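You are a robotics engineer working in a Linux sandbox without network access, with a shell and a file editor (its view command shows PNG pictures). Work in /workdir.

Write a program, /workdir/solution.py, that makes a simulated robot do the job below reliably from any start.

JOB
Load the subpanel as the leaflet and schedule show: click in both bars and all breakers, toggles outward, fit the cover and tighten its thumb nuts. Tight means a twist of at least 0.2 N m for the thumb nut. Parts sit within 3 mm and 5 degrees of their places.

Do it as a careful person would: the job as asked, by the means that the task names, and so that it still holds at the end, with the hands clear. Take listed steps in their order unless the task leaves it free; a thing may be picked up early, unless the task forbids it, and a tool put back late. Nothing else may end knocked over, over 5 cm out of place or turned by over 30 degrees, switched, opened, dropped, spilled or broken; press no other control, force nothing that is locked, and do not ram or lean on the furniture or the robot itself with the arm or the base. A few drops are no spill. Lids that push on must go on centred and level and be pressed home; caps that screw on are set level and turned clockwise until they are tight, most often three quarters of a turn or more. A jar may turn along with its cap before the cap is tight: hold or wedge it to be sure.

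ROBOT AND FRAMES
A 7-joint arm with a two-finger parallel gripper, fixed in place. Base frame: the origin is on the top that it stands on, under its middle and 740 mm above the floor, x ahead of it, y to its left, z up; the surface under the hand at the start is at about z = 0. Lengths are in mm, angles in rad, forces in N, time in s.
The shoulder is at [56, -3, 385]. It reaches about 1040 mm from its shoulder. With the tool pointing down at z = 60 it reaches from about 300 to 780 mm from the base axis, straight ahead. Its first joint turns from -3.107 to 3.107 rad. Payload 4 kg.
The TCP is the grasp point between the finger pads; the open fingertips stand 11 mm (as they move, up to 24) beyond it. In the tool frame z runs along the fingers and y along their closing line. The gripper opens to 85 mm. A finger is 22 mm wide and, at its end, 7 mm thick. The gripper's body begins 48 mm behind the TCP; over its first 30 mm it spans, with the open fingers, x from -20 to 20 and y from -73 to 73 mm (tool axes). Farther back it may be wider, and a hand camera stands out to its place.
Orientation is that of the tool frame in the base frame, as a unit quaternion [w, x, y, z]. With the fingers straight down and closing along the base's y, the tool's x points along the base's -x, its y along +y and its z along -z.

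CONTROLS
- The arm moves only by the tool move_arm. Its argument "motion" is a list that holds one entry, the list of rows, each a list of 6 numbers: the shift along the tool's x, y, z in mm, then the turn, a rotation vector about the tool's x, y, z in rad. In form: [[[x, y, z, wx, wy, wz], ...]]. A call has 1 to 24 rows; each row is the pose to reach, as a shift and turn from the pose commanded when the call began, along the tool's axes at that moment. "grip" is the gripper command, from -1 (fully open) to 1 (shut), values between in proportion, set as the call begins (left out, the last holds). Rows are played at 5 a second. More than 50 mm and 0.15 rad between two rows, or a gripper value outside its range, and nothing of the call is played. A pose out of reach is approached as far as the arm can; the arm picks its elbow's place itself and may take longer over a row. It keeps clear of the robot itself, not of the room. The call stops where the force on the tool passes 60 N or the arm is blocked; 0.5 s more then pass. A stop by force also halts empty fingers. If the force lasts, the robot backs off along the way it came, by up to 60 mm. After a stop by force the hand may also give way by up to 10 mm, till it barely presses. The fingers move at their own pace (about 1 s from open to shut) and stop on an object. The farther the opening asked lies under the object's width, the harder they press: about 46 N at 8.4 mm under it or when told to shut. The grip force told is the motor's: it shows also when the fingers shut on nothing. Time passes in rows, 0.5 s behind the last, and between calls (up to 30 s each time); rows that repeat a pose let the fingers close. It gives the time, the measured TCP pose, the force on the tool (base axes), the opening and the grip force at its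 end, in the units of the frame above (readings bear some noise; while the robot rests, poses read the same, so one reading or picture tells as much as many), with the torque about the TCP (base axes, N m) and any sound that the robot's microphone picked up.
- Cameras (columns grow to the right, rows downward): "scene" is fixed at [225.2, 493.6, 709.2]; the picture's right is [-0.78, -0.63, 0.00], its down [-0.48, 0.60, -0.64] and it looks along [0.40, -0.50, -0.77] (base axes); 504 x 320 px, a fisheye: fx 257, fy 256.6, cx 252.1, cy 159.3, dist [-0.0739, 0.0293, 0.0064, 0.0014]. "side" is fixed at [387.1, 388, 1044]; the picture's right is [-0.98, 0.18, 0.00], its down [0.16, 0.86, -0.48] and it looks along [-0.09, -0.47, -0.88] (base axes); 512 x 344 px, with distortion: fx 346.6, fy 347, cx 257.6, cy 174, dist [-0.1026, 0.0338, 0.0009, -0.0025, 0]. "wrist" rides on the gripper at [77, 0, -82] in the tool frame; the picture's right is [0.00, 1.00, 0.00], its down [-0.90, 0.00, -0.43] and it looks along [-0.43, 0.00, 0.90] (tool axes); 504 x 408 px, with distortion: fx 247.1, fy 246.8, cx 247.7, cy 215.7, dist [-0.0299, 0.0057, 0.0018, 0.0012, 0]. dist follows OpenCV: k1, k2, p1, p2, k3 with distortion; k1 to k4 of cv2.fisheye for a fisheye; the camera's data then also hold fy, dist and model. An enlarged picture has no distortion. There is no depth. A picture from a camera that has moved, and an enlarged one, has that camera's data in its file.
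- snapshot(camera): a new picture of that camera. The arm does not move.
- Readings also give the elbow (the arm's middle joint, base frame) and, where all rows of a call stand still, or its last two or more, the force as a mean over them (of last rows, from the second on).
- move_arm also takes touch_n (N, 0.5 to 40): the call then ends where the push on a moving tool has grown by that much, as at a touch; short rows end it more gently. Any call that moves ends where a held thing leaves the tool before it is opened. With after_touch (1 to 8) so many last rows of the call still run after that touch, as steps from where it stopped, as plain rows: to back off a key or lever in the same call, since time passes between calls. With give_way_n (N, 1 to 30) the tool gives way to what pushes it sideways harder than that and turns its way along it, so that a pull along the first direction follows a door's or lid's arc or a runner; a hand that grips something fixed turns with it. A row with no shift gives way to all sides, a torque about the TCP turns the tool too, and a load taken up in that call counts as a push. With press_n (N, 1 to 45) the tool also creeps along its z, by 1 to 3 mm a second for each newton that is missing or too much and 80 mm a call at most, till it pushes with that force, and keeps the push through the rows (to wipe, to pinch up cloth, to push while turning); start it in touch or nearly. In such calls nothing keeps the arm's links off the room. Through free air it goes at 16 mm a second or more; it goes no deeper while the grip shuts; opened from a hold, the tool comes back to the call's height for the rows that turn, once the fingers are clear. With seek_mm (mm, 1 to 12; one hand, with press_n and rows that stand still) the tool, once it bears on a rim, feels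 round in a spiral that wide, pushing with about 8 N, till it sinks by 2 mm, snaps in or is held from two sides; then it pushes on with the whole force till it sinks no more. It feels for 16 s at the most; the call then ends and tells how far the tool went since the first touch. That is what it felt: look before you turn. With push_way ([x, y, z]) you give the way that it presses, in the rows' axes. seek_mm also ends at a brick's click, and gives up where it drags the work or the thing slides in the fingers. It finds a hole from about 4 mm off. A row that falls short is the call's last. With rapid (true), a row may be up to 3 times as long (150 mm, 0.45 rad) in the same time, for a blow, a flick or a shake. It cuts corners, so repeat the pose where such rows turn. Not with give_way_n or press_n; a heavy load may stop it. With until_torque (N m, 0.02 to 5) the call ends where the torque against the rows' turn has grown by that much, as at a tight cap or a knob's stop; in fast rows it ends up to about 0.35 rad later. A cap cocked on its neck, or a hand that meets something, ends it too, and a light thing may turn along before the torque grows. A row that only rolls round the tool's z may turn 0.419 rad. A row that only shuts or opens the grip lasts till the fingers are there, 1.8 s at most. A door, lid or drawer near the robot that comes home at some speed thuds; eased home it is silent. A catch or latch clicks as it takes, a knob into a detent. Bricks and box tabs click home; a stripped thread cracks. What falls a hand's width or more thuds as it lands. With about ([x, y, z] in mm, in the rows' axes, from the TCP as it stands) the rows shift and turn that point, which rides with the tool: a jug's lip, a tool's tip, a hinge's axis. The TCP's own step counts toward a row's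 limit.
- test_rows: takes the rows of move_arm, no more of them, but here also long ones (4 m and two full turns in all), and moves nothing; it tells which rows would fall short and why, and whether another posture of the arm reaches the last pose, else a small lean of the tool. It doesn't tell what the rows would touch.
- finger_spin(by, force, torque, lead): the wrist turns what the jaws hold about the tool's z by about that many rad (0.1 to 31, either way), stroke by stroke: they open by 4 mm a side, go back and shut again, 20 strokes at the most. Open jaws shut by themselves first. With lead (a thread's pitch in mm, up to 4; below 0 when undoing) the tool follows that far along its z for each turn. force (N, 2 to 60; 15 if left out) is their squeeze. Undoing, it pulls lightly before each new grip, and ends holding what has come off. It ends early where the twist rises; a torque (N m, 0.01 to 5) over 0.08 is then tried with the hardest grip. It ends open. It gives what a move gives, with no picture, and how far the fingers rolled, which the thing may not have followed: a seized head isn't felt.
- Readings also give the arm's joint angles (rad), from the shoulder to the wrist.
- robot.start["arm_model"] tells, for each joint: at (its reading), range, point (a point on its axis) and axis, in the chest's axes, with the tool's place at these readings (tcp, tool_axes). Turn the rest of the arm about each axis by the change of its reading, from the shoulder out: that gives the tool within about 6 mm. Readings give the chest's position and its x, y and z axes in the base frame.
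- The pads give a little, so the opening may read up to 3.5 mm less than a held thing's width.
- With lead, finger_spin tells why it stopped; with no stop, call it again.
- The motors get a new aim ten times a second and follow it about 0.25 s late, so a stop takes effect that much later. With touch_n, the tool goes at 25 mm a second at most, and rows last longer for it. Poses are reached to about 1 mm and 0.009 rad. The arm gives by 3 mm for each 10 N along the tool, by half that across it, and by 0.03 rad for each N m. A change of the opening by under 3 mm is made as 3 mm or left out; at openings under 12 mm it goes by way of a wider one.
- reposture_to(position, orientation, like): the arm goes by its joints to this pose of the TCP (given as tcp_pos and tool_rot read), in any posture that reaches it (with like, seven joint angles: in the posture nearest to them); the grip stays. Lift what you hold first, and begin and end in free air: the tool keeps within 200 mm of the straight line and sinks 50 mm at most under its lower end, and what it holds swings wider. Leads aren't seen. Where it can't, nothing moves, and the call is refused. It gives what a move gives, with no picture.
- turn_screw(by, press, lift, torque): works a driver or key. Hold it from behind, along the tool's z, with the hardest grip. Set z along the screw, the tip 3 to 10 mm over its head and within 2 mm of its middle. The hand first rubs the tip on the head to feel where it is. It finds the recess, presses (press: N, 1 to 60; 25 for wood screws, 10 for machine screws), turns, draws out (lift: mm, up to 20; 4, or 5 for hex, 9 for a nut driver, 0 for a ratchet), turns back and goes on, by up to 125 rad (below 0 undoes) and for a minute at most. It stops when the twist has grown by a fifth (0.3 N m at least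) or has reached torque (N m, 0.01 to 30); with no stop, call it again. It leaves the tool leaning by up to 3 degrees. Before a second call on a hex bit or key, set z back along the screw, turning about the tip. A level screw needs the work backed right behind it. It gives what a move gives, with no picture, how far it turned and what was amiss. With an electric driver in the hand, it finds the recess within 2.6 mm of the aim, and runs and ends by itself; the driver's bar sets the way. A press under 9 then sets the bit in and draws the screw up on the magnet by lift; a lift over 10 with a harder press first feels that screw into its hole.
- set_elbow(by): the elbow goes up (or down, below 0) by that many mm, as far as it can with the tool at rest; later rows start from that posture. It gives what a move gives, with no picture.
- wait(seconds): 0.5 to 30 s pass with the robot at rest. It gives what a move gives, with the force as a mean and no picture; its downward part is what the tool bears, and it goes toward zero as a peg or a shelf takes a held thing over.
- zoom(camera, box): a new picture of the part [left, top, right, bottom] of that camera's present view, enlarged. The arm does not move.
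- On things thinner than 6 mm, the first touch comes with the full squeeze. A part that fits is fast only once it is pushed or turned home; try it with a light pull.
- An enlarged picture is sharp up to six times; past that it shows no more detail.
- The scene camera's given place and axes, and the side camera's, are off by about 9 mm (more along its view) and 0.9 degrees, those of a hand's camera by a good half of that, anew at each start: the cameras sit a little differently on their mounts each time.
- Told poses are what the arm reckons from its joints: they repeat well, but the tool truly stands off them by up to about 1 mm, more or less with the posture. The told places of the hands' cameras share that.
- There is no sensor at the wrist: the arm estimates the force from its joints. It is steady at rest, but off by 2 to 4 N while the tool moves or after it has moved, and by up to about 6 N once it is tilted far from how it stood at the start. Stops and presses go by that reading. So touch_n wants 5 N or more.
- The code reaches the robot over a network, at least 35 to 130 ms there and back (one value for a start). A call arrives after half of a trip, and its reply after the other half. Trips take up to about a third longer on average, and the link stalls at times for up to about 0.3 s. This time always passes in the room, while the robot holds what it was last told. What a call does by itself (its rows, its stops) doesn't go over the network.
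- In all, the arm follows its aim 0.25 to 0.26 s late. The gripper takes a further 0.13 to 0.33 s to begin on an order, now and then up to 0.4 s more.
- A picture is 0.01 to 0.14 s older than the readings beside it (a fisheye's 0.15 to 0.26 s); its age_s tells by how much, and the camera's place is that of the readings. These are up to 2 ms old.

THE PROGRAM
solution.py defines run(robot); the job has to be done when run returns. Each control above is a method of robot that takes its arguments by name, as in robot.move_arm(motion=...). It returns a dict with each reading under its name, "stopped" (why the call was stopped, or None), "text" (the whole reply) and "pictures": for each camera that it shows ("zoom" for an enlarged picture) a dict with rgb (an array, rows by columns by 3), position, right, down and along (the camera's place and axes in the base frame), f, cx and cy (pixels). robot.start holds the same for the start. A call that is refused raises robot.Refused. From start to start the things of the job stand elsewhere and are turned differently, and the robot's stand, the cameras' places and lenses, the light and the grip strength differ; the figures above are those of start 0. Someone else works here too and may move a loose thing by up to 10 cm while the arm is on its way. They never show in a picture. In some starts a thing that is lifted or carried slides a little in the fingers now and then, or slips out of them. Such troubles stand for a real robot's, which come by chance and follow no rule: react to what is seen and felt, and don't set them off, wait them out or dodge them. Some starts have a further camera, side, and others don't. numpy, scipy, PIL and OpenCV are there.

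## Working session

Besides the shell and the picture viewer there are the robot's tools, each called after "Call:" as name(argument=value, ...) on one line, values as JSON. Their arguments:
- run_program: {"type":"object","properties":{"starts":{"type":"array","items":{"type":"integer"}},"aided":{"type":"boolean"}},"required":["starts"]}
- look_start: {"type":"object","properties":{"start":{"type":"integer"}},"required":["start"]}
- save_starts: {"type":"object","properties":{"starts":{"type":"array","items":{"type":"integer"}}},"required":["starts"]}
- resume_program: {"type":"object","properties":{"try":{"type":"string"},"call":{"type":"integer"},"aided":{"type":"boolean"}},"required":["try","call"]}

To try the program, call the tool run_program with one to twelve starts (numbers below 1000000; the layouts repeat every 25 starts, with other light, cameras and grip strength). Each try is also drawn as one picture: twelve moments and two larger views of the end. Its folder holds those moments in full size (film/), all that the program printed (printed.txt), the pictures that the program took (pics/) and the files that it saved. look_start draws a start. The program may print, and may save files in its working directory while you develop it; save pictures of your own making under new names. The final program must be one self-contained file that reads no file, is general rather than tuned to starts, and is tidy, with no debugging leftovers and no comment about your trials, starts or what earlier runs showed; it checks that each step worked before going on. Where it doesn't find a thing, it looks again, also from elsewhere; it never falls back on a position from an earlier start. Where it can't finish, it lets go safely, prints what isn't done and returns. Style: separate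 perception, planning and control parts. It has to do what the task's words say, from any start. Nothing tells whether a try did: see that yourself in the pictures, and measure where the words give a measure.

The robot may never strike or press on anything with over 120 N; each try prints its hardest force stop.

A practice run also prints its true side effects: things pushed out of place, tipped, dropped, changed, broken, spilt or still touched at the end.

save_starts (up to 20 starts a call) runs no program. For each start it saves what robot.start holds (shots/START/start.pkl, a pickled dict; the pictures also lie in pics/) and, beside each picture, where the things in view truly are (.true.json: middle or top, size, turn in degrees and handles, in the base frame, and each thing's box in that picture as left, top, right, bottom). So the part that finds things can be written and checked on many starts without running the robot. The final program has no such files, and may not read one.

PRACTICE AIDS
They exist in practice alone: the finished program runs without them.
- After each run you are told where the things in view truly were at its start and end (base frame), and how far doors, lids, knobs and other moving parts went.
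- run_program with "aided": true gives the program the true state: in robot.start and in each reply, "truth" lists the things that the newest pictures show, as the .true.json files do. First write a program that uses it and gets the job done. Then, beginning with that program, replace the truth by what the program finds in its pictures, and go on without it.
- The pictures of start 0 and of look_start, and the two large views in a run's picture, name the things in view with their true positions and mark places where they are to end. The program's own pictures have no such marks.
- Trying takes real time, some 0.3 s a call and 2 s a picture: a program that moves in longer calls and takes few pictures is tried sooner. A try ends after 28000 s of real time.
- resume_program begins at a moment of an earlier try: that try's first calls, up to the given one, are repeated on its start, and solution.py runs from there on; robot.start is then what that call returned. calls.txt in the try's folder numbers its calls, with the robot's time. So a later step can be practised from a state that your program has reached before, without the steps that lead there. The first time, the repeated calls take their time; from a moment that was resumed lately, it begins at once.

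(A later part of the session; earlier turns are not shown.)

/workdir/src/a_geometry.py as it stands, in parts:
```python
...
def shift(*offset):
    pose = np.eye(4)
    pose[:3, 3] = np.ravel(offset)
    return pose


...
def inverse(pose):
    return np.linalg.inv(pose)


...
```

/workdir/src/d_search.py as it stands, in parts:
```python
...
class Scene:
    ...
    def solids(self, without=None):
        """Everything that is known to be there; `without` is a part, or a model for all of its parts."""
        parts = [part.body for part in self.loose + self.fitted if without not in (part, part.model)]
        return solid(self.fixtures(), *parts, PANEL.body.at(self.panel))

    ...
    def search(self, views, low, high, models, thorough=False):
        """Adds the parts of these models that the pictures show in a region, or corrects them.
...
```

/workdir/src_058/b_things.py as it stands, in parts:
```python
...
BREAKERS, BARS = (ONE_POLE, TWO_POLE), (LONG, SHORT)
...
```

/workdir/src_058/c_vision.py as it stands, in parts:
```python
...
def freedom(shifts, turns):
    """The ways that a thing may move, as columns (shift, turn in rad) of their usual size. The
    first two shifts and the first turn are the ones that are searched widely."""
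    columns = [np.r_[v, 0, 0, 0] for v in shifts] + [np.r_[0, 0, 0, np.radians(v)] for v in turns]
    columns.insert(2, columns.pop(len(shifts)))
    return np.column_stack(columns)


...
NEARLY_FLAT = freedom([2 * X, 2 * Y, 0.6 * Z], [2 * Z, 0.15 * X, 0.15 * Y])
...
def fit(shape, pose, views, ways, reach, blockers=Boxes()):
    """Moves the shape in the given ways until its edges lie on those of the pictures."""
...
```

View /workdir/tmp/m.png

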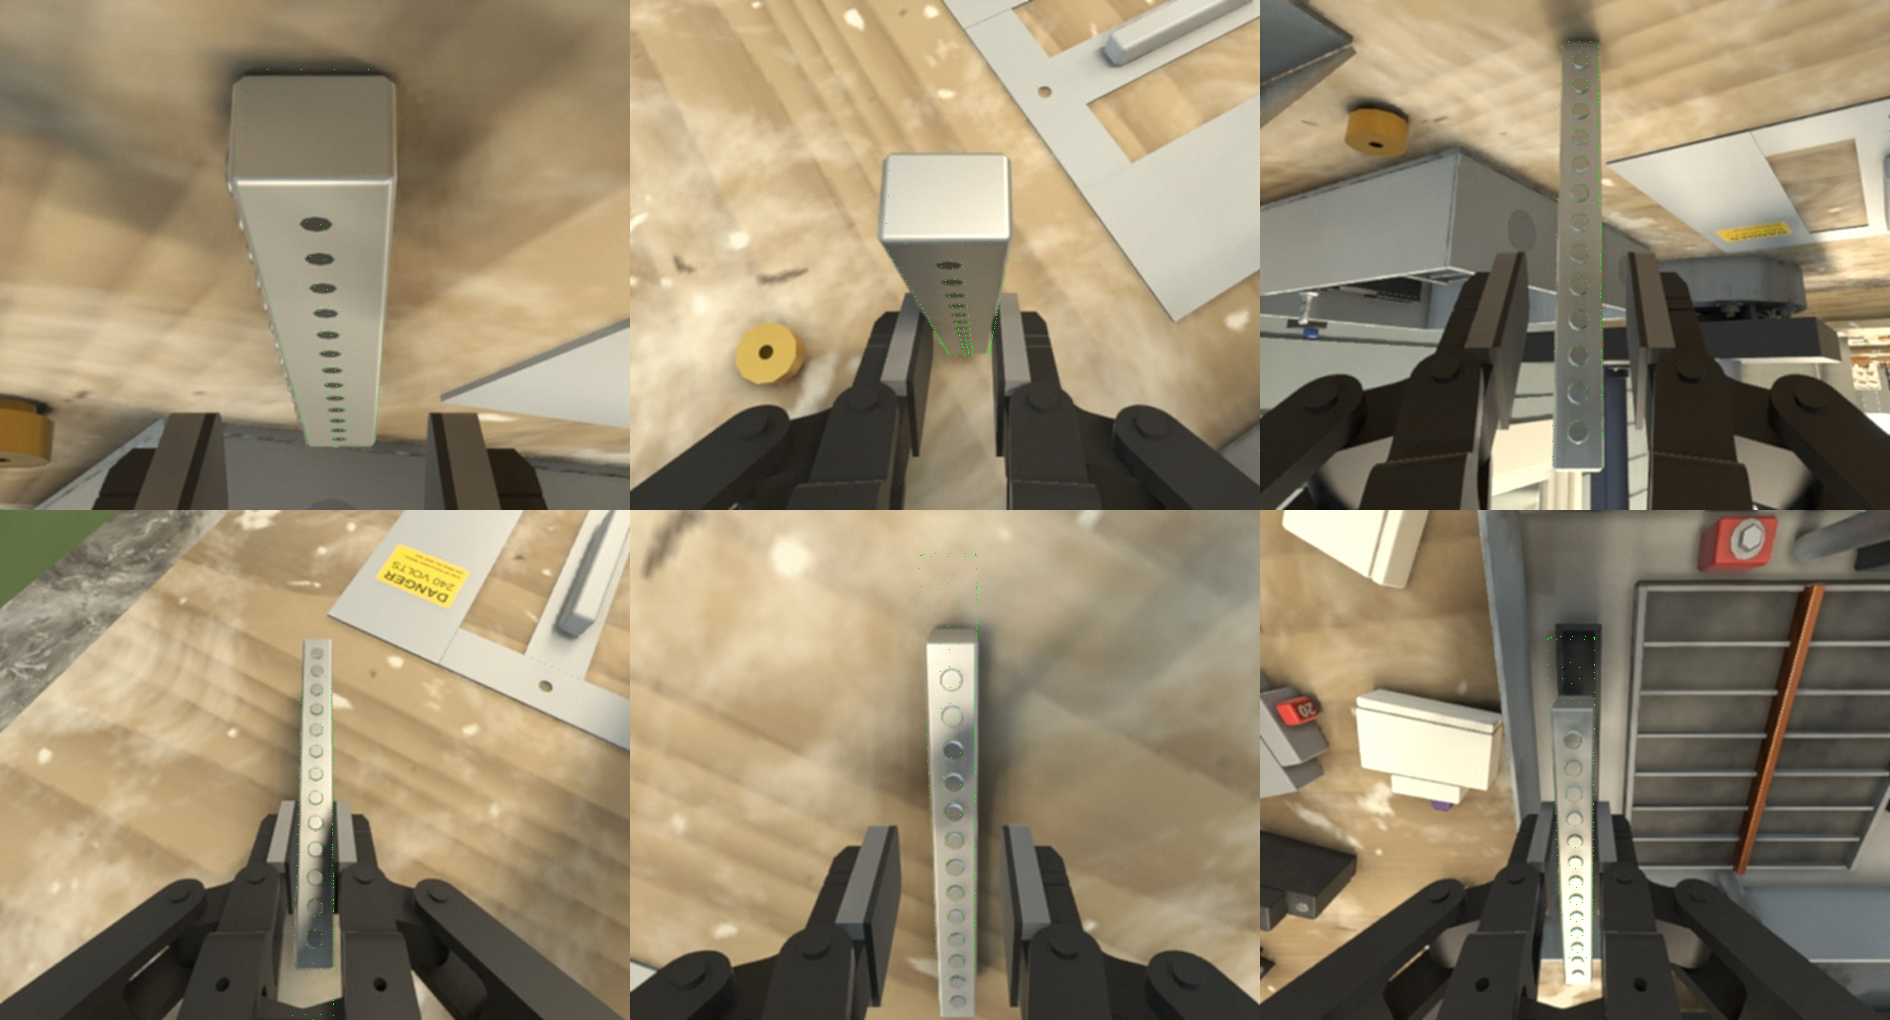

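```bash
cd /workdir && cat > tmp/alias.py <<'E'
import sys,re,os; sys.path.insert(0,'/workdir/dev'); from d import *
rows=[]
for folder in sorted(glob.glob('/workdir/runs/05[48]_start*')+glob.glob('/workdir/runs/060_start*')):
    run=os.path.basename(folder); step=-1
    for l in open(folder+'/log.txt'):
        m=re.search(r'fill ===== (\d+)',l)
        if m: step=int(m.group(1))
        if step>1: break
        kind='hand' if 'in_hand' in l else 'conf' if 'fit confirm' in l else None
        if not kind: continue
        n=int(l.split()[0])
        try: v=RV(run,n)
        except FileNotFoundError: continue
        model=BARS[step]; shape=model.shape; sc=v.scene
        if kind=='hand':
            if not v.d['held']: continue
            pose=v.tool@inverse(v.d['held'][0]); closing=v.tool[:3,1]; level=pose[:3,1]; up=np.cross(level,closing)
            ways=freedom([2*level,2*up,.5*closing],[2.5*closing,.4*up,.4*level]); reach=4
            mine=[p for p in sc.loose if p.model is model and np.allclose(p.pose,v.part.pose)][0]
        else:
            c=[p for p in sc.loose if p.model is model]
            if not c: continue
            mine=min(c,key=lambda p:np.linalg.norm(p.middle-v.tool[:3,3])); pose=mine.pose; ways=NEARLY_FLAT; reach=5
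        B=sc.solids(without=mine); f=fit(shape,pose,[v],ways,reach,B)
        al=[fit(shape,f.pose@shift(10.16*k*Y),[v],ways,reach,B) for k in (-3,-2,-1,1,2,3)]
        rows.append((kind,run,n,step,f.score,f.weight,max(a.weight for a in al),max(a.score for a in al),[round(a.weight) for a in al]))
pickle.dump(rows,open('tmp/alias.pkl','wb'))
for kind in ('conf','hand'):
    R=[r for r in rows if r[0]==kind]; print(kind,len(R), np.percentile([r[6]/max(r[5],1) for r in R],[10,50,75,90]))
    for r in sorted(R,key=lambda r:-r[6]/max(r[5],1))[:22]: print('  ',r[1],r[2],r[3],f's={r[4]:.2f} w={r[5]:.0f} -> s={r[7]:.2f} w={r[6]:.0f}',r[8])
E
python tmp/alias.py
```

```text
conf 134 [0.63 0.78 0.85 0.91]
   058_start442 80 0 s=0.46 w=85 -> s=0.60 w=198 [198, 174, 132, 75, 46, 17]
   060_start452 126 0 s=0.64 w=422 -> s=0.73 w=541 [436, 541, 466, 383, 357, 313]
   060_start452 281 0 s=0.49 w=278 -> s=0.51 w=285 [118, 140, 197, 285, 241, 251]
   060_start454 79 0 s=0.79 w=507 -> s=0.77 w=507 [63, 91, 112, 507, 293, 238]
   060_start463 134 1 s=0.91 w=761 -> s=0.81 w=757 [466, 579, 700, 757, 641, 546]
   060_start452 245 0 s=0.51 w=303 -> s=0.53 w=299 [151, 174, 221, 299, 294, 259]
   060_start452 379 1 s=0.91 w=787 -> s=0.82 w=764 [551, 641, 764, 718, 592, 493]
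   060_start458 92 0 s=0.85 w=512 -> s=0.90 w=486 [434, 431, 484, 486, 467, 391]
   060_start454 113 0 s=0.49 w=265 -> s=0.48 w=251 [152, 183, 214, 251, 214, 207]
   060_start452 108 0 s=0.52 w=316 -> s=0.53 w=297 [170, 197, 233, 297, 288, 269]
   060_start456 87 0 s=0.75 w=410 -> s=0.75 w=383 [282, 317, 383, 364, 325, 303]
   058_start441 122 0 s=0.69 w=639 -> s=0.69 w=597 [526, 564, 597, 512, 477, 427]
   060_start461 87 0 s=0.82 w=595 -> s=0.82 w=545 [366, 423, 480, 545, 521, 481]
   060_start457 95 0 s=0.73 w=456 -> s=0.71 w=417 [347, 363, 417, 398, 363, 331]
   060_start459 92 0 s=0.73 w=578 -> s=0.70 w=524 [468, 488, 524, 476, 414, 362]
   060_start458 109 0 s=0.61 w=416 -> s=0.60 w=376 [230, 277, 319, 376, 359, 332]
   058_start449 79 0 s=0.70 w=562 -> s=0.68 w=501 [309, 378, 433, 501, 456, 437]
   060_start452 298 0 s=0.71 w=557 -> s=0.69 w=496 [372, 402, 455, 496, 455, 440]
   058_start440 98 0 s=0.84 w=608 -> s=0.82 w=538 [471, 512, 538, 528, 470, 403]
   058_start441 105 0 s=0.76 w=511 -> s=0.72 w=451 [346, 380, 434, 451, 409, 382]
   060_start455 92 0 s=0.75 w=530 -> s=0.72 w=463 [404, 445, 463, 440, 411, 347]
   058_start447 121 0 s=0.44 w=224 -> s=0.44 w=196 [58, 94, 131, 196, 183, 182]
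hand 204 [0.56 0.75 0.91 1.24]
   054_start437 150 1 s=0.28 w=-8 -> s=0.46 w=106 [26, 106, 87, -16, -35, -45]
   058_start442 95 0 s=0.35 w=-38 -> s=0.52 w=50 [50, 32, 5, -64, -95, -126]
   058_start442 93 0 s=0.30 w=-52 -> s=0.52 w=50 [50, 26, -8, -58, -84, -118]
   058_start442 89 0 s=0.34 w=-41 -> s=0.53 w=50 [50, 28, -5, -63, -100, -125]
   058_start442 91 0 s=0.34 w=-46 -> s=0.51 w=39 [39, 19, -12, -87, -92, -135]
   054_start437 148 1 s=0.29 w=3 -> s=0.45 w=109 [49, 109, 75, -8, -35, -42]
   060_start452 202 0 s=0.32 w=12 -> s=0.44 w=123 [63, 123, 80, 19, -20, -45]
   054_start437 197 1 s=0.32 w=25 -> s=0.50 w=127 [39, 108, 127, 20, -15, -90]
   054_start437 195 1 s=0.36 w=31 -> s=0.51 w=113 [37, 76, 113, 5, -28, -73]
   060_start452 200 0 s=0.36 w=45 -> s=0.45 w=136 [74, 136, 90, 30, -9, -21]
   060_start452 206 0 s=0.36 w=24 -> s=0.55 w=51 [46, 36, 51, -18, -42, -109]
   060_start452 117 0 s=0.50 w=143 -> s=0.60 w=226 [164, 226, 182, 134, 110, 92]
   054_start437 171 1 s=0.44 w=108 -> s=0.59 w=167 [50, 52, 167, 65, 58, 56]
   060_start452 211 0 s=0.66 w=207 -> s=0.67 w=310 [94, 72, 145, 264, 268, 310]
   060_start452 208 0 s=0.39 w=40 -> s=0.53 w=58 [39, 43, 58, 24, -27, -97]
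   060_start455 119 0 s=0.57 w=184 -> s=0.59 w=256 [256, 163, 149, 110, 79, 73]
   054_start437 177 1 s=0.52 w=139 -> s=0.62 w=185 [53, 89, 185, 114, 70, 20]
   060_start452 141 0 s=0.46 w=141 -> s=0.55 w=181 [99, 181, 139, 120, 99, 64]
   054_start437 152 1 s=0.50 w=112 -> s=0.56 w=143 [91, 112, 143, 89, 39, 13]
   060_start452 133 0 s=0.48 w=112 -> s=0.54 w=139 [139, 134, 124, 111, 60, 36]
   058_start442 155 0 s=0.67 w=225 -> s=0.65 w=279 [279, 184, 168, 114, 116, 56]
   060_start452 148 0 s=0.48 w=145 -> s=0.55 w=179 [138, 179, 131, 104, 78, 60]
```

```bash
cd /workdir && ls src && wc -l src/*.py && cat dev/cfg.py && grep -n "def confirm" -A48 src/g_job.py
```

```text
a_geometry.py
b_things.py
c_vision.py
d_search.py
e_plan.py
f_control.py
g_job.py
   214 src/a_geometry.py
   338 src/b_things.py
   259 src/c_vision.py
   466 src/d_search.py
   422 src/e_plan.py
   150 src/f_control.py
   608 src/g_job.py
  2457 total
CFG=dict(cut=80,resume=[('060_start455',14)],stop=15,extra='/workdir/dev/x_dropcover.py',seed=2,drops=8,away=(10,200))
308:    def confirm(self, part):
309-        """Just where a part lies before the fingers, provided that it lies as was thought."""
310-        shape, others = part.model.shape, self.scene.solids(without=part)
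311-        views = [self.arm.look(part.body.corners())]
312-        found = fit(shape, part.pose, views, NEARLY_FLAT, 5, others)
313-        if found.score < 0.35 or difference(found.pose, part.pose)[0] > 4.5:
314-            raise Setback('it is no longer where it was')
315-        if part.model in BREAKERS:
316-            if fit(shape, found.pose @ turn(Z, 180), views, NEARLY_FLAT, 5, others).weight > 1.15 * found.weight:
317-                raise Setback('its toggle is at the other end')
318-        return found.pose
319-
320-    def carry(self, transfer):
321-        """Takes the part to hover over its next stop; returns that, and whether it is the part's place."""
322-        for _ in range(4):
323-            target, is_place = self.hover(transfer)
324-            if self.arm.held.play or self.check_hold(target):
325-                return target, is_place
326-        raise Setback('it keeps sliding in the fingers')
327-
328-    def hover(self, transfer):
329-        targets = transfer.targets(self.arm.held)
330-        return targets[self.go_to_first([shift((self.part.model.hover if is_place else 25) * Z) @ target
331-                                         @ self.arm.held.pose for target, is_place in targets])]
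332-
333-    def check_hold(self, target):
334-        """Measures how the part lies in the fingers, and tells whether it has stayed put; if not, this grip
335-        no longer serves to fit it. What lies behind it can mislead, so bad news gets a second look."""
336-        arm = self.arm
337-        found, slid = self.measure_hold(target)
338-        if slid or found.score < 0.3:
339-            self.go_to_first([shift(apply(turn(Z, bearing(target[:3, 0]) + angle), [9, 11, 14])) @ arm.aim
340-                              for angle in range(0, 360, 90)] + [arm.aim])
341-            found, slid = self.measure_hold(target)
342-        if found.score < 0.25:
343-            raise Setback('it cannot be made out in the fingers')
344-        arm.held.pose = inverse(found.pose) @ self.view.tool
345-        arm.held.firm &= not slid
346-        return not slid
347-
348-    def measure_hold(self, target):
349-        """Fits the part in hand to a picture that also shows where it is to go."""
350-        arm, part, shape = self.arm, self.part, self.part.model.shape
351-        poses = (arm.tool @ inverse(arm.held.pose), target)
352-        self.view = arm.look(np.vstack([shape.body.at(pose).corners() for pose in poses]), 45)
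353-        return fit_in_hand(shape, arm.held, part.pose[2, :3], self.view, self.scene.solids(without=part))
354-
355-    def set_down(self, target):
356-        tool = target @ self.arm.held.pose
```

```bash
cd /workdir && cat src/b_things.py | head -230
```

```text
# ======================================================================================
# The robot's and the job's things
# ======================================================================================

FULL_OPENING = 85.0
CAMERA_ON_TOOL = frame([76.9, 0, -81.4], Y, np.array([-0.4303, 0, 0.9027]))


def fingertip(opening):
    """How far the fingertips stand beyond the TCP: they swing forward as they close."""
    return np.sqrt(57.5 ** 2 - (opening / 2 - 5.5) ** 2) - 33.2


def link(a, b, half_width, half_thickness):
    """A finger link between two (y, z) points of the tool frame."""
    a, b = np.array([0, *a]), np.array([0, *b])
    return box(half_width, half_thickness, np.linalg.norm(b - a) / 2).at(frame((a + b) / 2, X, b - a))


@lru_cache(maxsize=None)
def fingers(opening):
    pad, tip = opening / 2, fingertip(opening)
    swing = np.arccos((pad - 5.5) / 57.5) - 0.98
    knuckle = (30.6 + 31.8 * np.cos(swing), 31.8 * np.sin(swing) - 83.3)
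    return mirrored(solid(
        box(11, (pad, pad + 7.5), (tip - 15, tip)),
        box(11, (pad, pad + 13), (tip - 38, tip - 15)),
        box(14, (pad + 1, pad + 15), (tip - 52, tip - 37)),
        link((pad + 8, tip - 42), (pad + 30, tip - 51), 14, 7),
        link((13, -78), (pad + 8, tip - 44), 20, 6),
        link((pad + 26, tip - 51), knuckle, 14, 7),
        box(14, (25, knuckle[0] + 7), (-95, knuckle[1] + 5))), Y)


@lru_cache(maxsize=None)
def hand(opening):
    """Fingers, palm, camera and wrist in the tool frame."""
    return fingers(opening) + solid(box(30, 38, (-90, -64)), box(39, 39, (-150, -90)), box(42, 42, (-350, -150)),
                                    box((35, 102), 26, (-135, -70)), box((35, 85), 46, (-185, -145)))


class Shape:
    """A solid with points along the edges that a camera can see on it: those of its boxes, and
    rings (middle, radius, normal). `warm` is the part that is copper or yellow; the rest is grey."""

    def __init__(self, body, step, bevel=0.0, rings=(), drawn=None, warm=Boxes()):
        self.body, self.warm = body, warm
        self.drawn = body if drawn is None else drawn
        corners = body.corners()
        self.low, self.high = corners.min(0), corners.max(0)
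        self.middle, self.radius = (self.low + self.high) / 2, np.linalg.norm(self.high - self.low) / 2
        rows = [self.box_edges(step, bevel)] + [self.ring_edge(step, *ring) for ring in rings]
        self.sharp, self.points, pieces, self.discs = (np.vstack(column) for column in zip(*rows))
        self.tangents, self.lengths = unit(pieces), np.linalg.norm(pieces, axis=1)
        self.outline = ~self.discs.any(1)       # `discs` holds radius times normal for the small rings

    def box_edges(self, step, bevel):
        rows = []
        for middle, half, axes in zip(self.drawn.middle, self.drawn.half, self.drawn.axes):
            for along, s, t in itertools.product(range(3), (-1, 1), (-1, 1)):
                count = int(2 * (half[along] - 1) / step + 0.6)
                u, v = s * axes[:, along - 1], t * axes[:, along - 2]
                for k in range(count):
                    run = (half[along] - 1) * ((2 * k + 1) / count - 1)
                    rows.append([middle + run * axes[:, along] + half[along - 1] * u + half[along - 2] * v,
                                 axes[:, along] * 2 * half[along] / count, u, v])
        point, piece, u, v = np.reshape(rows, (-1, 4, 3)).transpose(1, 0, 2)
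        filled = sum((self.drawn.distance(point + 0.2 * (s * u + t * v)) == 0).any(0).astype(int)
                     for s, t in itertools.product((-1, 1), (-1, 1)))
        rounded = point - bevel * (u + v) * (filled == 1)[:, None]
        keep = filled % 2 == 1
        return point[keep], rounded[keep], piece[keep], 0 * point[keep]

    @staticmethod
    def ring_edge(step, middle, radius, normal=Z):
        pose = frame(middle, Y, normal)
        angles = np.linspace(0, 360, max(6, int(2 * np.pi * radius / step)), endpoint=False)
        points = apply(pose, [radius * heading(angle) for angle in angles])
        pieces = np.cross(normal, points - middle) * 2 * np.pi / len(angles)
        return points, points, pieces, np.tile(normal * radius * (radius < 5), (len(angles), 1))


# The panel's frame: x to the right, y to the back where the lugs are, origin under its middle.
PITCH, COLUMN, SLOT_FLOOR = 25.4, 41.5, 14.0
BAR_COLUMN, BAR_FLOOR = 113.0, 38.0
STUD, STUD_TOP, COVER_SEAT = 107.0, 84.0, 66.0
THREAD = 6.1        # so many turns, of 1 mm each, take a thumb nut home


def bar_holder(x, half_length):
    lips = mirrored(mirrored(box((7.7, 10.2), (20, half_length + 3.1), (BAR_FLOOR, 41.7)), X)
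                    + box(7.7, (half_length + 0.7, half_length + 3.1), (BAR_FLOOR, 41.7)), Y)
    return (box(10.2, half_length + 3.1, (4, BAR_FLOOR)) + lips).at(shift(x, 0, 0))


def panel_shape():
    walls = mirrored(box((142.3, 144.8), 124.8, (4, 65.6)), X) + mirrored(box(142.3, (122.3, 124.8), (4, 65.6)), Y)
    slots = solid(box(84, 91, (4, SLOT_FLOOR)), mirrored(box((80.3, 84), 90, (SLOT_FLOOR, 21.4)), X),
                  *[box(80.3, (k * PITCH - 1, k * PITCH + 1), (SLOT_FLOOR, 18.8)) for k in np.arange(-3.5, 4)])
    bus = box(2.4, 89.5, (SLOT_FLOOR, 25.4))
    body = solid(box(144.8, 124.8, (0, 4)), walls, slots, bus, bar_holder(-BAR_COLUMN, 70),
                 bar_holder(BAR_COLUMN, 45), mirrored(box((27.3, 52.3), (98, 115), (4, 29)), X))
    studs = mirrored(box(5.5, (STUD - 5.5, STUD + 5.5), (4, COVER_SEAT))
                     + box(3, (STUD - 3, STUD + 3), (COVER_SEAT, STUD_TOP)), Y)
    return Shape(body + studs + mirrored(box((33, 47), (100, 114), (29, 35)), X), step=9, drawn=body, warm=bus)


def cover_shape():
    plate = solid(mirrored(box((64.1, 145), 125, (0, 2)), X), mirrored(box(64.1, (91, 125), (0, 2)), Y),
                  box(19.1, 91, (0, 2)))
    holes = [(np.array([0, side * STUD, 2.0]), 3.9) for side in (-1, 1)]
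    return Shape(plate + box(8, 66, (2, 18)), step=8, rings=holes, drawn=plate)


def breaker_shape(poles):
    """Origin under its middle; the toggle sits toward +x, which is to face outward."""
    half = poles * PITCH / 2 - 0.3
    feet = [box(38, (y - 11, y + 11), (0, 5.4)) for y in PITCH * (np.arange(poles) - (poles - 1) / 2)]
    body = solid(box(38, half, (5.4, 44)), box(21, half, (44, 58)), box((1.2, 13.9), half - 4.3, (58, 68)), *feet)
    return Shape(body, step=4, bevel=0.35)


def bar_shape(length, terminals, copper):
    """Origin under its middle, long along y, the screws on top and the wire holes in the sides."""
    body, rings = box(7, length / 2, (0, 17)), []
    for y in 10.16 * (np.arange(terminals) - (terminals - 1) / 2):
        rings += [(np.array([0, y, 18]), 2.9)] + [(np.array([x, y, 8.5]), 1.9, X) for x in (-7, 7)]
    return Shape(body + box(3, length / 2 - 6, (17, 18)), step=4, bevel=0.15, rings=rings, drawn=body,
                 warm=body if copper else Boxes())


def nut_shape():
    """A head with flats on a narrow collar."""
    body = solid(*[part.at(turn(Z, angle)) for part in (box(13, 3.4, (4, 15)), box(7.8, 2, (0, 4)))
                   for angle in range(0, 180, 30)])
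    rings = [(15 * Z, 13.3), (4 * Z, 13.3), (4 * Z, 8.0), (0 * Z, 8.0), (15 * Z, 3.3), (0 * Z, 3.3)]
    return Shape(body, step=2.5, drawn=Boxes(), rings=rings, warm=body)


def board_shape(width, span, lean, foot, printed):
    """A sheet that leans back from its foot, which is the origin, with printed fields."""
    sheet = box(width / 2, span, (-3, 0)).at(turn(X, 90 - lean))
    return Shape(sheet + foot, step=10, drawn=sheet + printed.at(turn(X, 90 - lean)))


PANEL, COVER, NUT = panel_shape(), cover_shape(), nut_shape()
SINGLE, DOUBLE = breaker_shape(1), breaker_shape(2)
LONG_BAR, SHORT_BAR = bar_shape(140, 13, copper=False), bar_shape(90, 8, copper=True)
LEAFLET = board_shape(420, (8, 308), 30, box(210, (5, 190), (0, 8)), box(200, (102, 189), (0, 0.3)))
STAND = solid(box((-90, 121), (-130, 216), (67, 101)), box(22, 22, (101, 1200)).at(shift(-55, 161, 0)),
              *[box(127, 34, (0, 67)).at(turn(Z, angle)) for angle in range(0, 180, 30)],
              box(50, 50, (101, 440)).at(shift(60, 0, 0)))
TABLE = box(2000, 2000, (-50, -1))
PANEL_HULL = box(144.8, 124.8, (0, 65.6))
# The work keeps within this far of the panel, which stands in the middle of the worktop.
FENCE = mirrored(box((670, 2000), 2000, (0, 1200)), X) + mirrored(box(670, (540, 2000), (0, 1200)), Y)


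def resting(shape, tip):
    """The pose in which the shape, tipped over like this, lies on the table above the origin."""
    corners = apply(tip, shape.body.corners())
    middle = (corners.min(0) + corners.max(0)) / 2
    return shift(-middle[0], -middle[1], -corners[:, 2].min()) @ tip


@dataclass(eq=False)
class Grip:
    pose: np.ndarray        # of the tool, in the part's frame
    width: float
    drawback: float = 0.0
    firm: bool = True       # whether the part can be pressed home by it
    play: float = 0.0       # how much wider the part may come to lie askew between the pads

    def opening(self, in_panel=False):
        """How far the fingers stand open to come to the part and to leave it."""
        return int(min(self.width + max(6 if in_panel else 12, self.play + 7), FULL_OPENING))


def pinches(closing, width, toward_hand, tip, drawback=0.0, firm=True):
    """The two grips, one for each side of the camera, that put the fingertips' middle at `tip`."""
    return [Grip(frame(tip + fingertip(width) * toward_hand, side * np.cross(closing, toward_hand), -toward_hand),
                 width, drawback, firm) for side in (1, -1)]


def sine_cosine(degrees):
    return np.sin(np.radians(degrees)), np.cos(np.radians(degrees))


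def breaker_grips(shape):
    """By the ends of the raised block, either within its width, to go in beside a neighbour, or
    clear of the table when it lies on its side; or else by the body or a shoulder."""
    half, grips = shape.high[1], pinches(X, 42, Z, 45.7 * Z)
    for side, angle in itertools.product((-1, 1), (8, 15, 22, 30, 37)):
        sin, cos = sine_cosine(angle)
        across = min(0, half - 1.7 - 11 * cos - 12.3 * sin / cos)
        grips += pinches(X, 42, side * sin * Y + cos * Z, side * across * Y + (45.7 + 11 * sin) * Z, 0.5 * sin * cos)
    for side, angle in itertools.product((-1, 1), range(0, 136, 15)):
        sin, cos = sine_cosine(angle)
        across = max(3.5 - half + 11 * abs(cos), half - 25)
        if 15 <= angle <= 105:
            tip = side * across * Y + (45.7 + 11 * sin + 1.3 * max(0, -cos) * (half - across)) * Z
            grips += pinches(X, 42, side * sin * Y + cos * Z, tip, 0.5 * abs(cos))
        grips += pinches(X, 76, side * sin * Y + cos * Z, side * across * Y + 26 * Z, 0.8, False)
        grips += pinches(Y, 2 * half, side * sin * X + cos * Z, 12 * side * sin * X + (26 + 10 * cos) * Z, 0.8, False)
    for side, end, angle in itertools.product((-1, 1), (-1, 1), range(0, 76, 15)):
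        sin, cos = sine_cosine(angle)
        tip = end * (23 + 11 * cos) * X + side * max(3.5 - half + 11 * sin, half - 25) * Y + 22 * Z
        grips += pinches(Z, 44, end * sin * X + side * cos * Y, tip, 1.2, False)
    return grips


def bar_grips(shape):
    """By the sides, which fits into the holder, or by top and bottom."""
    grips, end = [], shape.high[1] - 12
    for angle, along in itertools.product(range(-60, 61, 15), (-end, -16, 0, 16, end)):
        sin, cos = sine_cosine(angle)
        rise, drawback = 11 * abs(sin), 0.6 * sin ** 2 + abs(along) / 40
        grips += pinches(X, 14, sin * Y + cos * Z, (along - 4 * sin) * Y + (4.5 + rise) * Z, drawback, abs(along) < 20)
        for side in (-1, 1):
            tip = (along - 4 * sin) * Y + side * (rise - 4.5) * X + 9 * Z
            grips += pinches(Z, 18, sin * Y + side * cos * X, tip, drawback, False)
    return grips


def tilted_grips(width, height, tilts, yaws, lead=4):
    """Grips from above across x, the fingertips' lowest corner at this height. The more they are tilted,
    the farther past the middle they reach, by `lead`."""
    grips = []
    for tilt, yaw in itertools.product(tilts, yaws):
        (sin, cos), spin = sine_cosine(tilt), turn(Z, yaw)
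```

```bash
cd /workdir && sed -n 230,338p src/b_things.py; sed -n 170,420p src/g_job.py
```

```text
        (sin, cos), spin = sine_cosine(tilt), turn(Z, yaw)
        tip = -np.clip(lead * sin, -7, 7) * Y + (height + 11 * abs(sin)) * Z
        grips += pinches(apply(spin, X), width, apply(spin, sin * Y + cos * Z), apply(spin, tip), 2 * sin ** 2)
    return grips


def nut_grips():
    """Across its flats, from either end. The most tilted ones turn it over, by way of standing it on its rim."""
    def family(height, tilts):
        return [grip for tilt in (0, *tilts, *np.negative(tilts))
                for grip in tilted_grips(25, height, [tilt], range(0, 180, 30), max(4, abs(tilt) / 11))]

    return family(4, (10, 20, 30, 38, 45, 60, 90)) + [
        replace(grip, pose=about(NUT.middle, OVER) @ grip.pose, firm=False) for grip in family(2.8, (20, 55, 65))]


@dataclass(eq=False)
class Model:
    """A shape of part, with the ways that it can be gripped, lie on the table, and be turned in its place."""
    shape: Shape
    grips: list
    hover: float                # how far over its place it is held to be measured
    yaws: tuple = (0,)
    lying: tuple = (SAME,)      # how it may be found
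    fallen: tuple = ()          # how else it may lie after a fall
    parked: tuple = (SAME,)     # how it may be set down

    def rests(self, tips):
        return [resting(self.shape, tip) for tip in tips]


ON_SIDE, ON_END, OVER = (turn(X, 90), turn(X, -90)), (turn(Y, 90), turn(Y, -90)), turn(X, 180)
ONE_POLE, TWO_POLE = (Model(shape, breaker_grips(shape), 76, (0,), (SAME, *ON_SIDE), ON_END, (SAME, *ON_SIDE))
                      for shape in (SINGLE, DOUBLE))
LONG, SHORT = (Model(shape, bar_grips(shape), 45, (0, 180), (SAME, turn(Y, 90)), (),
                     (SAME, turn(Y, 90), turn(Y, -90), turn(X, 90), turn(X, -90))) for shape in (LONG_BAR, SHORT_BAR))
PLATE = Model(COVER, tilted_grips(16, 4.5, range(-40, 41, 10), [0]), 32, (0, 180))
KNOB = Model(NUT, nut_grips(), 42, range(0, 360, 30), (SAME,), (ON_SIDE[0],), (SAME, OVER, *ON_SIDE, *ON_END))
BREAKERS, BARS = (ONE_POLE, TWO_POLE), (LONG, SHORT)
MODELS = (PLATE, *BREAKERS, *BARS, KNOB)


@dataclass(eq=False)
class Kind:
    """A kind of part. Breakers differ in how light the body is against the table, and in the
    toggle's shade against the body."""
    name: str
    model: Model
    lightness: float = None
    toggle: tuple = None


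DRYER = Kind('dryer breaker', TWO_POLE, -0.55, (0.12, -0.05, 0.3))
RANGE = Kind('range breaker', TWO_POLE, 0.13, (-0.32, 0.97, -0.04))
FIFTEEN = Kind('15 A breaker', ONE_POLE, -0.55, (0.21, -0.49, -0.08))
TWENTY = Kind('20 A breaker', ONE_POLE, 0.13, (-0.45, 0.74, -0.29))
GROUND_FAULT = Kind('ground fault breaker', ONE_POLE, 0.5, (-1.3, 0.0, 0.0))
ARC_FAULT = Kind('arc fault breaker', ONE_POLE, 0.5, (-0.76, -0.14, -0.23))
NEUTRAL_BAR, GROUND_BAR = Kind('neutral bar', LONG), Kind('ground bar', SHORT)
PANEL_COVER, THUMB_NUT = Kind('cover', PLATE), Kind('thumb nut', KNOB)
KINDS = [DRYER, RANGE, FIFTEEN, TWENTY, GROUND_FAULT, ARC_FAULT, NEUTRAL_BAR, GROUND_BAR, PANEL_COVER, THUMB_NUT]


@dataclass(eq=False)
class Place:
    """Where a part belongs, in the panel's frame."""
    kind: Kind
    pose: np.ndarray
    where: str

    def seats(self, panel):
        """The poses that its part may have there."""
        return [panel @ self.pose @ turn(Z, yaw) for yaw in self.kind.model.yaws]


def column(name, side, kinds):
    """The places of one column of the schedule, from the lugs to the front, toggles outward."""
    places, edge = [], 3.5 * PITCH
    for number, kind in enumerate(kinds, 1):
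        width = PITCH * (2 if kind.model is TWO_POLE else 1)
        pose = shift(side * COLUMN, edge - width / 2, SLOT_FLOOR) @ turn(Z, 90 - 90 * side)
        places.append(Place(kind, pose, f'{name} column, place {number}'))
        edge -= width
    return places


# In the leaflet's order.
PLACES = [Place(NEUTRAL_BAR, shift(-BAR_COLUMN, 0, BAR_FLOOR), 'left holder'),
          Place(GROUND_BAR, shift(BAR_COLUMN, 0, BAR_FLOOR), 'right holder'),
          *column('left', -1, [DRYER, FIFTEEN, GROUND_FAULT, FIFTEEN, FIFTEEN, GROUND_FAULT]),
          *column('right', 1, [TWENTY, ARC_FAULT, TWENTY, RANGE, ARC_FAULT, TWENTY]),
          Place(PANEL_COVER, shift(0, 0, COVER_SEAT), 'on the studs'),
          Place(THUMB_NUT, shift(0, STUD, COVER_SEAT + 2), 'back stud'),
          Place(THUMB_NUT, shift(0, -STUD, COVER_SEAT + 2), 'front stud')]


def schedule_entry(place):
    """The field that the schedule shows for a breaker, and the label in it."""
    side, (_, along, _) = np.sign(place.pose[0, 3]), place.pose[:3, 3]
    half = 1.083 * place.kind.model.shape.high[1] - 0.4
    entry = box((5 * side, 99 * side), half, (0, 0.3)) + box((55 * side, 89 * side), half - 5, (0.3, 0.6))
    return entry.at(shift(0, 135.5 + 1.083 * along, 0))


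SCHEDULE_BOARD = board_shape(220, (15, 315), 25, box(80, (-8, 70), (0, 20)),
                             solid(*(schedule_entry(place) for place in PLACES if place.kind.model in BREAKERS)))
# What shows of the loaded panel through the cover.
LOADED = Shape(solid(*(place.kind.model.shape.body.at(place.pose) for place in PLACES if place.kind.model in BREAKERS)),
               step=5, bevel=0.35, rings=[(np.array([0, side * STUD, STUD_TOP]), 3.0) for side in (-1, 1)])
        space = spot * (X + Y) + 40 * Z + CUBE * [reach, reach, 40]
        scene.loose = [part for part in scene.loose if part.model is not place.kind.model
                       or not part.lodged and part.score > SURE or abs(part.middle - spot)[:2].max() > reach]
        for way in [Z] + [slanted(24, heading(angle)) for angle in range(0, 360, 90)]:
            with suppress(Setback):
                self.go_to_see(space, 220 + reach, sides_near(way))
                views.append(self.arm.look(space, 20))
        if not views:
            return None
        found = fit(scene.assembly(), scene.panel, views, FLAT, 5)
        if found.score > LIKELY and found.seen > 0.5:
            scene.move_panel(found.pose)
        return scene.search_space(views, space.min(0), space.max(0), place, needed)

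    def find(self, kind, sides=FROM_ABOVE):
        """A loose part of this kind that a close look has just borne out."""
        for attempt in range(3):
            passed = []
            while candidates := [part for part in self.scene.candidates(kind, doubtful=attempt > 0)
                                 if all(np.linalg.norm(part.middle - spot) > 20 for spot in passed)]:
                part = min(candidates, key=lambda each: 6 * each.misfits.get(kind, 1) + self.effort(each))
                passed.append(part.middle)
                part = self.inspect(part, sides)
                if part and part.kind is kind and part.sharp:
                    return part
            sides = sides_near(slanted(25, heading(120 * attempt)))
            views = self.tour(sides)
            self.scene.track(views)
            self.scene.search(views, *self.scene.region(), MODELS, thorough=attempt > 0)
        raise Missing(f'no {kind.name} is to be seen')

    def effort(self, part):
        """How hard a part is to take, by the room round it, how well it was seen, and earlier failures."""
        cramped = min(grip_costs(part.pose, part.model.grips, self.scene.solids(without=part)).min(), 5)
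        failures = sum(np.linalg.norm(tool[:3, 3] - part.middle) < 50 for tool in self.failed)
        return cramped - 4 * part.score + 2 * failures


# ======================================================================================
# Control: the job
# ======================================================================================

class Job(Scout):
    ATTEMPTS = 12
    NUDGES = [(0, 0), (0, -0.8), (0, 0.8), (0.8, 0), (-0.8, 0), (1.3, -1.3), (-1.3, -1.3), (1.3, 1.3), (-1.3, 1.3)]

    def __init__(self, arm):
        super().__init__(arm)
        self.view = None        # the last picture of the part in hand
        self.nut = None         # where the nut that was set on last will be once it is tight
        self.turns = 0.0        # how far it has been turned
        self.astray = []        # spots where a part may have fallen, each with the score that a sighting needs

    def complete(self, place):
        self.fill(place)
        self.reseat()
        if place.kind is THUMB_NUT:
            self.screw_down(place)

    def fill(self, place):
        """Brings a part of the right kind to its place and makes it fast, with several attempts."""
        searched, snaps = False, self.arm.snaps
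        for attempt in range(self.ATTEMPTS):
            sides = sides_near(slanted(20, heading(100 * attempt))) if attempt > 1 else FROM_ABOVE
            try:
                if not self.retrieve(place, snaps):
                    self.bring(self.find(place.kind, sides), place)
                return
            except Missing:
                if searched:
                    raise
                last_seen = [part.middle for part in self.scene.vanished if part.kind is place.kind][-2:]
                self.astray += [(spot, FAINTLY) for spot in [self.scene.panel[:3, 3], *last_seen]]
                searched = True
            except Setback as setback:
                print(f'{place.kind.name}, {place.where}: {setback}; trying again')
                self.recover()
        raise Setback(f'the {place.kind.name} would not go to its place')

    def bring(self, part, place):
        for _ in range(5):
            target, is_place = self.carry(self.pick_up(part, place))
            if is_place:
                return self.install(place, target)
            unsure = self.arm.held.play or not part.certain
            self.set_down(target)
            if unsure:
                part = self.find(place.kind)
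        raise Setback('it could not be turned the right way')

    def pick_up(self, part, place):
        """Lifts a part by the grip that best takes it to this place, or just away; returns the plan for that."""
        transfer = Transfer(self.scene, part, place)
        if not (grips := transfer.grips(part)):
            self.doubt_neighbours(part)
            transfer = Transfer(self.scene, part, place)
        if not (grips := grips or transfer.grips(part)):
            self.drag(part)
            raise Setback('there was no room for the fingers')
        grips.sort(key=lambda grip: sum(max(difference(part.pose @ grip.pose, tool)) < 12 for tool in self.failed))
        self.take(part, grips)
        self.arm.slide(shift(20 * Z) @ self.arm.aim, 10)
        return transfer

    def drag(self, part):
        """Draws a part out of a tight spot, with the shut fingers pressed lightly on its top."""
        arm, options = self.arm, drags(self.scene, part)
        self.ready_fingers(0)
        tool, way = options[self.go_to_first([tool @ shift(-APPROACH * Z) for tool, _ in options])]
        arm.touch(tool @ shift(6 * Z), 6)
        if difference(arm.tool, tool)[0] < 5:
            arm.press(8, along=way)
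            part.pose = shift((arm.tool - tool)[:3, 3] * (X + Y)) @ part.pose
        arm.back_off()

    def take(self, part, grips, in_panel=False):
        """Closes the fingers on a part, with the first of these grips that the hand can get to."""
        arm = self.arm
        self.ready_fingers(grips[0].opening(in_panel))
        grip = grips[self.go_to_first([part.pose @ grip.pose @ shift(-APPROACH * Z) for grip in grips])]
        arm.set_fingers(grip.opening(in_panel))
        self.failed.append(part.pose @ grip.pose)
        part.pose = self.confirm(part)
        tool = part.pose @ grip.pose
        arm.slide(tool @ shift(-APPROACH * Z))
        if arm.touch(tool, 12, 5.0):
            arm.back_off()
            raise Setback('the fingers met something')
        arm.settle(tool, 0.8)
        arm.set_fingers(0)
        if not grip.width - 4 < arm.opening < grip.width + grip.play + 3:
            arm.set_fingers(grip.opening(in_panel))
            arm.back_off()
            raise Setback('the fingers did not close on it as they should')
        self.failed.pop()
        taken = inverse(part.pose) @ arm.tool
        self.part, arm.held = part, replace(grip, pose=shift(taken[:3, 3] - grip.pose[:3, 3]) @ grip.pose)

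    def confirm(self, part):
        """Just where a part lies before the fingers, provided that it lies as was thought."""
        shape, others = part.model.shape, self.scene.solids(without=part)
        views = [self.arm.look(part.body.corners())]
        found = fit(shape, part.pose, views, NEARLY_FLAT, 5, others)
        if found.score < 0.35 or difference(found.pose, part.pose)[0] > 4.5:
            raise Setback('it is no longer where it was')
        if part.model in BREAKERS:
            if fit(shape, found.pose @ turn(Z, 180), views, NEARLY_FLAT, 5, others).weight > 1.15 * found.weight:
                raise Setback('its toggle is at the other end')
        return found.pose

    def carry(self, transfer):
        """Takes the part to hover over its next stop; returns that, and whether it is the part's place."""
        for _ in range(4):
            target, is_place = self.hover(transfer)
            if self.arm.held.play or self.check_hold(target):
                return target, is_place
        raise Setback('it keeps sliding in the fingers')

    def hover(self, transfer):
        targets = transfer.targets(self.arm.held)
        return targets[self.go_to_first([shift((self.part.model.hover if is_place else 25) * Z) @ target
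                                         @ self.arm.held.pose for target, is_place in targets])]

    def check_hold(self, target):
        """Measures how the part lies in the fingers, and tells whether it has stayed put; if not, this grip
        no longer serves to fit it. What lies behind it can mislead, so bad news gets a second look."""
        arm = self.arm
        found, slid = self.measure_hold(target)
        if slid or found.score < 0.3:
            self.go_to_first([shift(apply(turn(Z, bearing(target[:3, 0]) + angle), [9, 11, 14])) @ arm.aim
                              for angle in range(0, 360, 90)] + [arm.aim])
            found, slid = self.measure_hold(target)
        if found.score < 0.25:
            raise Setback('it cannot be made out in the fingers')
        arm.held.pose = inverse(found.pose) @ self.view.tool
        arm.held.firm &= not slid
        return not slid

    def measure_hold(self, target):
        """Fits the part in hand to a picture that also shows where it is to go."""
        arm, part, shape = self.arm, self.part, self.part.model.shape
        poses = (arm.tool @ inverse(arm.held.pose), target)
        self.view = arm.look(np.vstack([shape.body.at(pose).corners() for pose in poses]), 45)
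        return fit_in_hand(shape, arm.held, part.pose[2, :3], self.view, self.scene.solids(without=part))

    def set_down(self, target):
        tool = target @ self.arm.held.pose
        self.arm.slide(shift(max(self.arm.tool[2, 3] - tool[2, 3], 3) * Z) @ tool)
        self.arm.touch(shift(-12 * Z) @ tool)
        self.part.pose = target
        self.let_go()

    def let_go(self, in_panel=False):
        self.arm.ease()
        if self.arm.held:
            self.arm.set_fingers(self.arm.held.opening(in_panel))
        self.part = None
        self.arm.back_off()

    def install(self, place, target):
        arm, part, scene = self.arm, self.part, self.scene
        reference = LOADED if part.model in (PLATE, KNOB) else scene.assembly()
        hiding = solid(part.model.shape.body.at(arm.tool @ inverse(arm.held.pose)),
                       *(each.body for each in scene.fitted if each.model in (PLATE, KNOB)))
        panel = fit(reference, scene.panel, [self.view], ALMOST_FIXED, 2.5, hiding).pose
        seen = panel @ inverse(scene.panel) @ target
        if part.model is PLATE:
            self.seat_cover(seen)
        elif part.model is KNOB:
            self.start_nut(seen)
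        else:
            self.click_in(seen, panel)
        scene.count_fitted(part, target)
        scene.move_panel(panel)
        self.let_go(in_panel=True)

    def lower(self, target, clear, home, axes):
        """Lowers the part from `clear` mm above its place, a little aside each time, and feels about unless it
        comes within `home` mm of it. Whenever it ends about that near, yields how many snaps had been heard
        before; gives up once it has slid."""
        arm, seat = self.arm, target @ self.arm.held.pose
        creep = np.zeros(3)     # how far feeling about has shifted it in the fingers

        def height():
            return arm.tool[2, 3] - seat[2, 3]

        for nudge in self.NUDGES:
            aside = axes[:3, :2] @ nudge - creep
            arm.settle(shift(aside + clear * Z) @ seat)
            snaps = arm.snaps
            arm.touch(shift(aside - 4 * Z) @ seat, step=2.0)
            slid = height() >= home and self.measure_hold(target)[1]
            if height() >= home and not slid:
                arm.press(10, seek_mm=3)
            if height() < home + 1.5 and not slid or arm.snaps > snaps:
                yield snaps
                slid = height() < -3.5
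            arm.ease()
            arm.slide(shift((seat[2, 3] + clear - arm.aim[2, 3]) * Z) @ arm.aim)
            if slid:
                break
            found, slid = self.measure_hold(target)
            if found.score > LIKELY and not slid:
                creep = (found.pose - arm.tool @ inverse(arm.held.pose))[:3, 3] * (X + Y)
        arm.slide(shift(self.part.model.hover * Z) @ seat)
        raise Setback('it does not go in')

    def click_in(self, target, panel):
        arm = self.arm
        seat = shift(-3 * panel[:3, 1] * (self.part.model in BREAKERS)) @ target @ arm.held.pose
        arm.slide(shift(self.part.model.hover * Z) @ seat)
```

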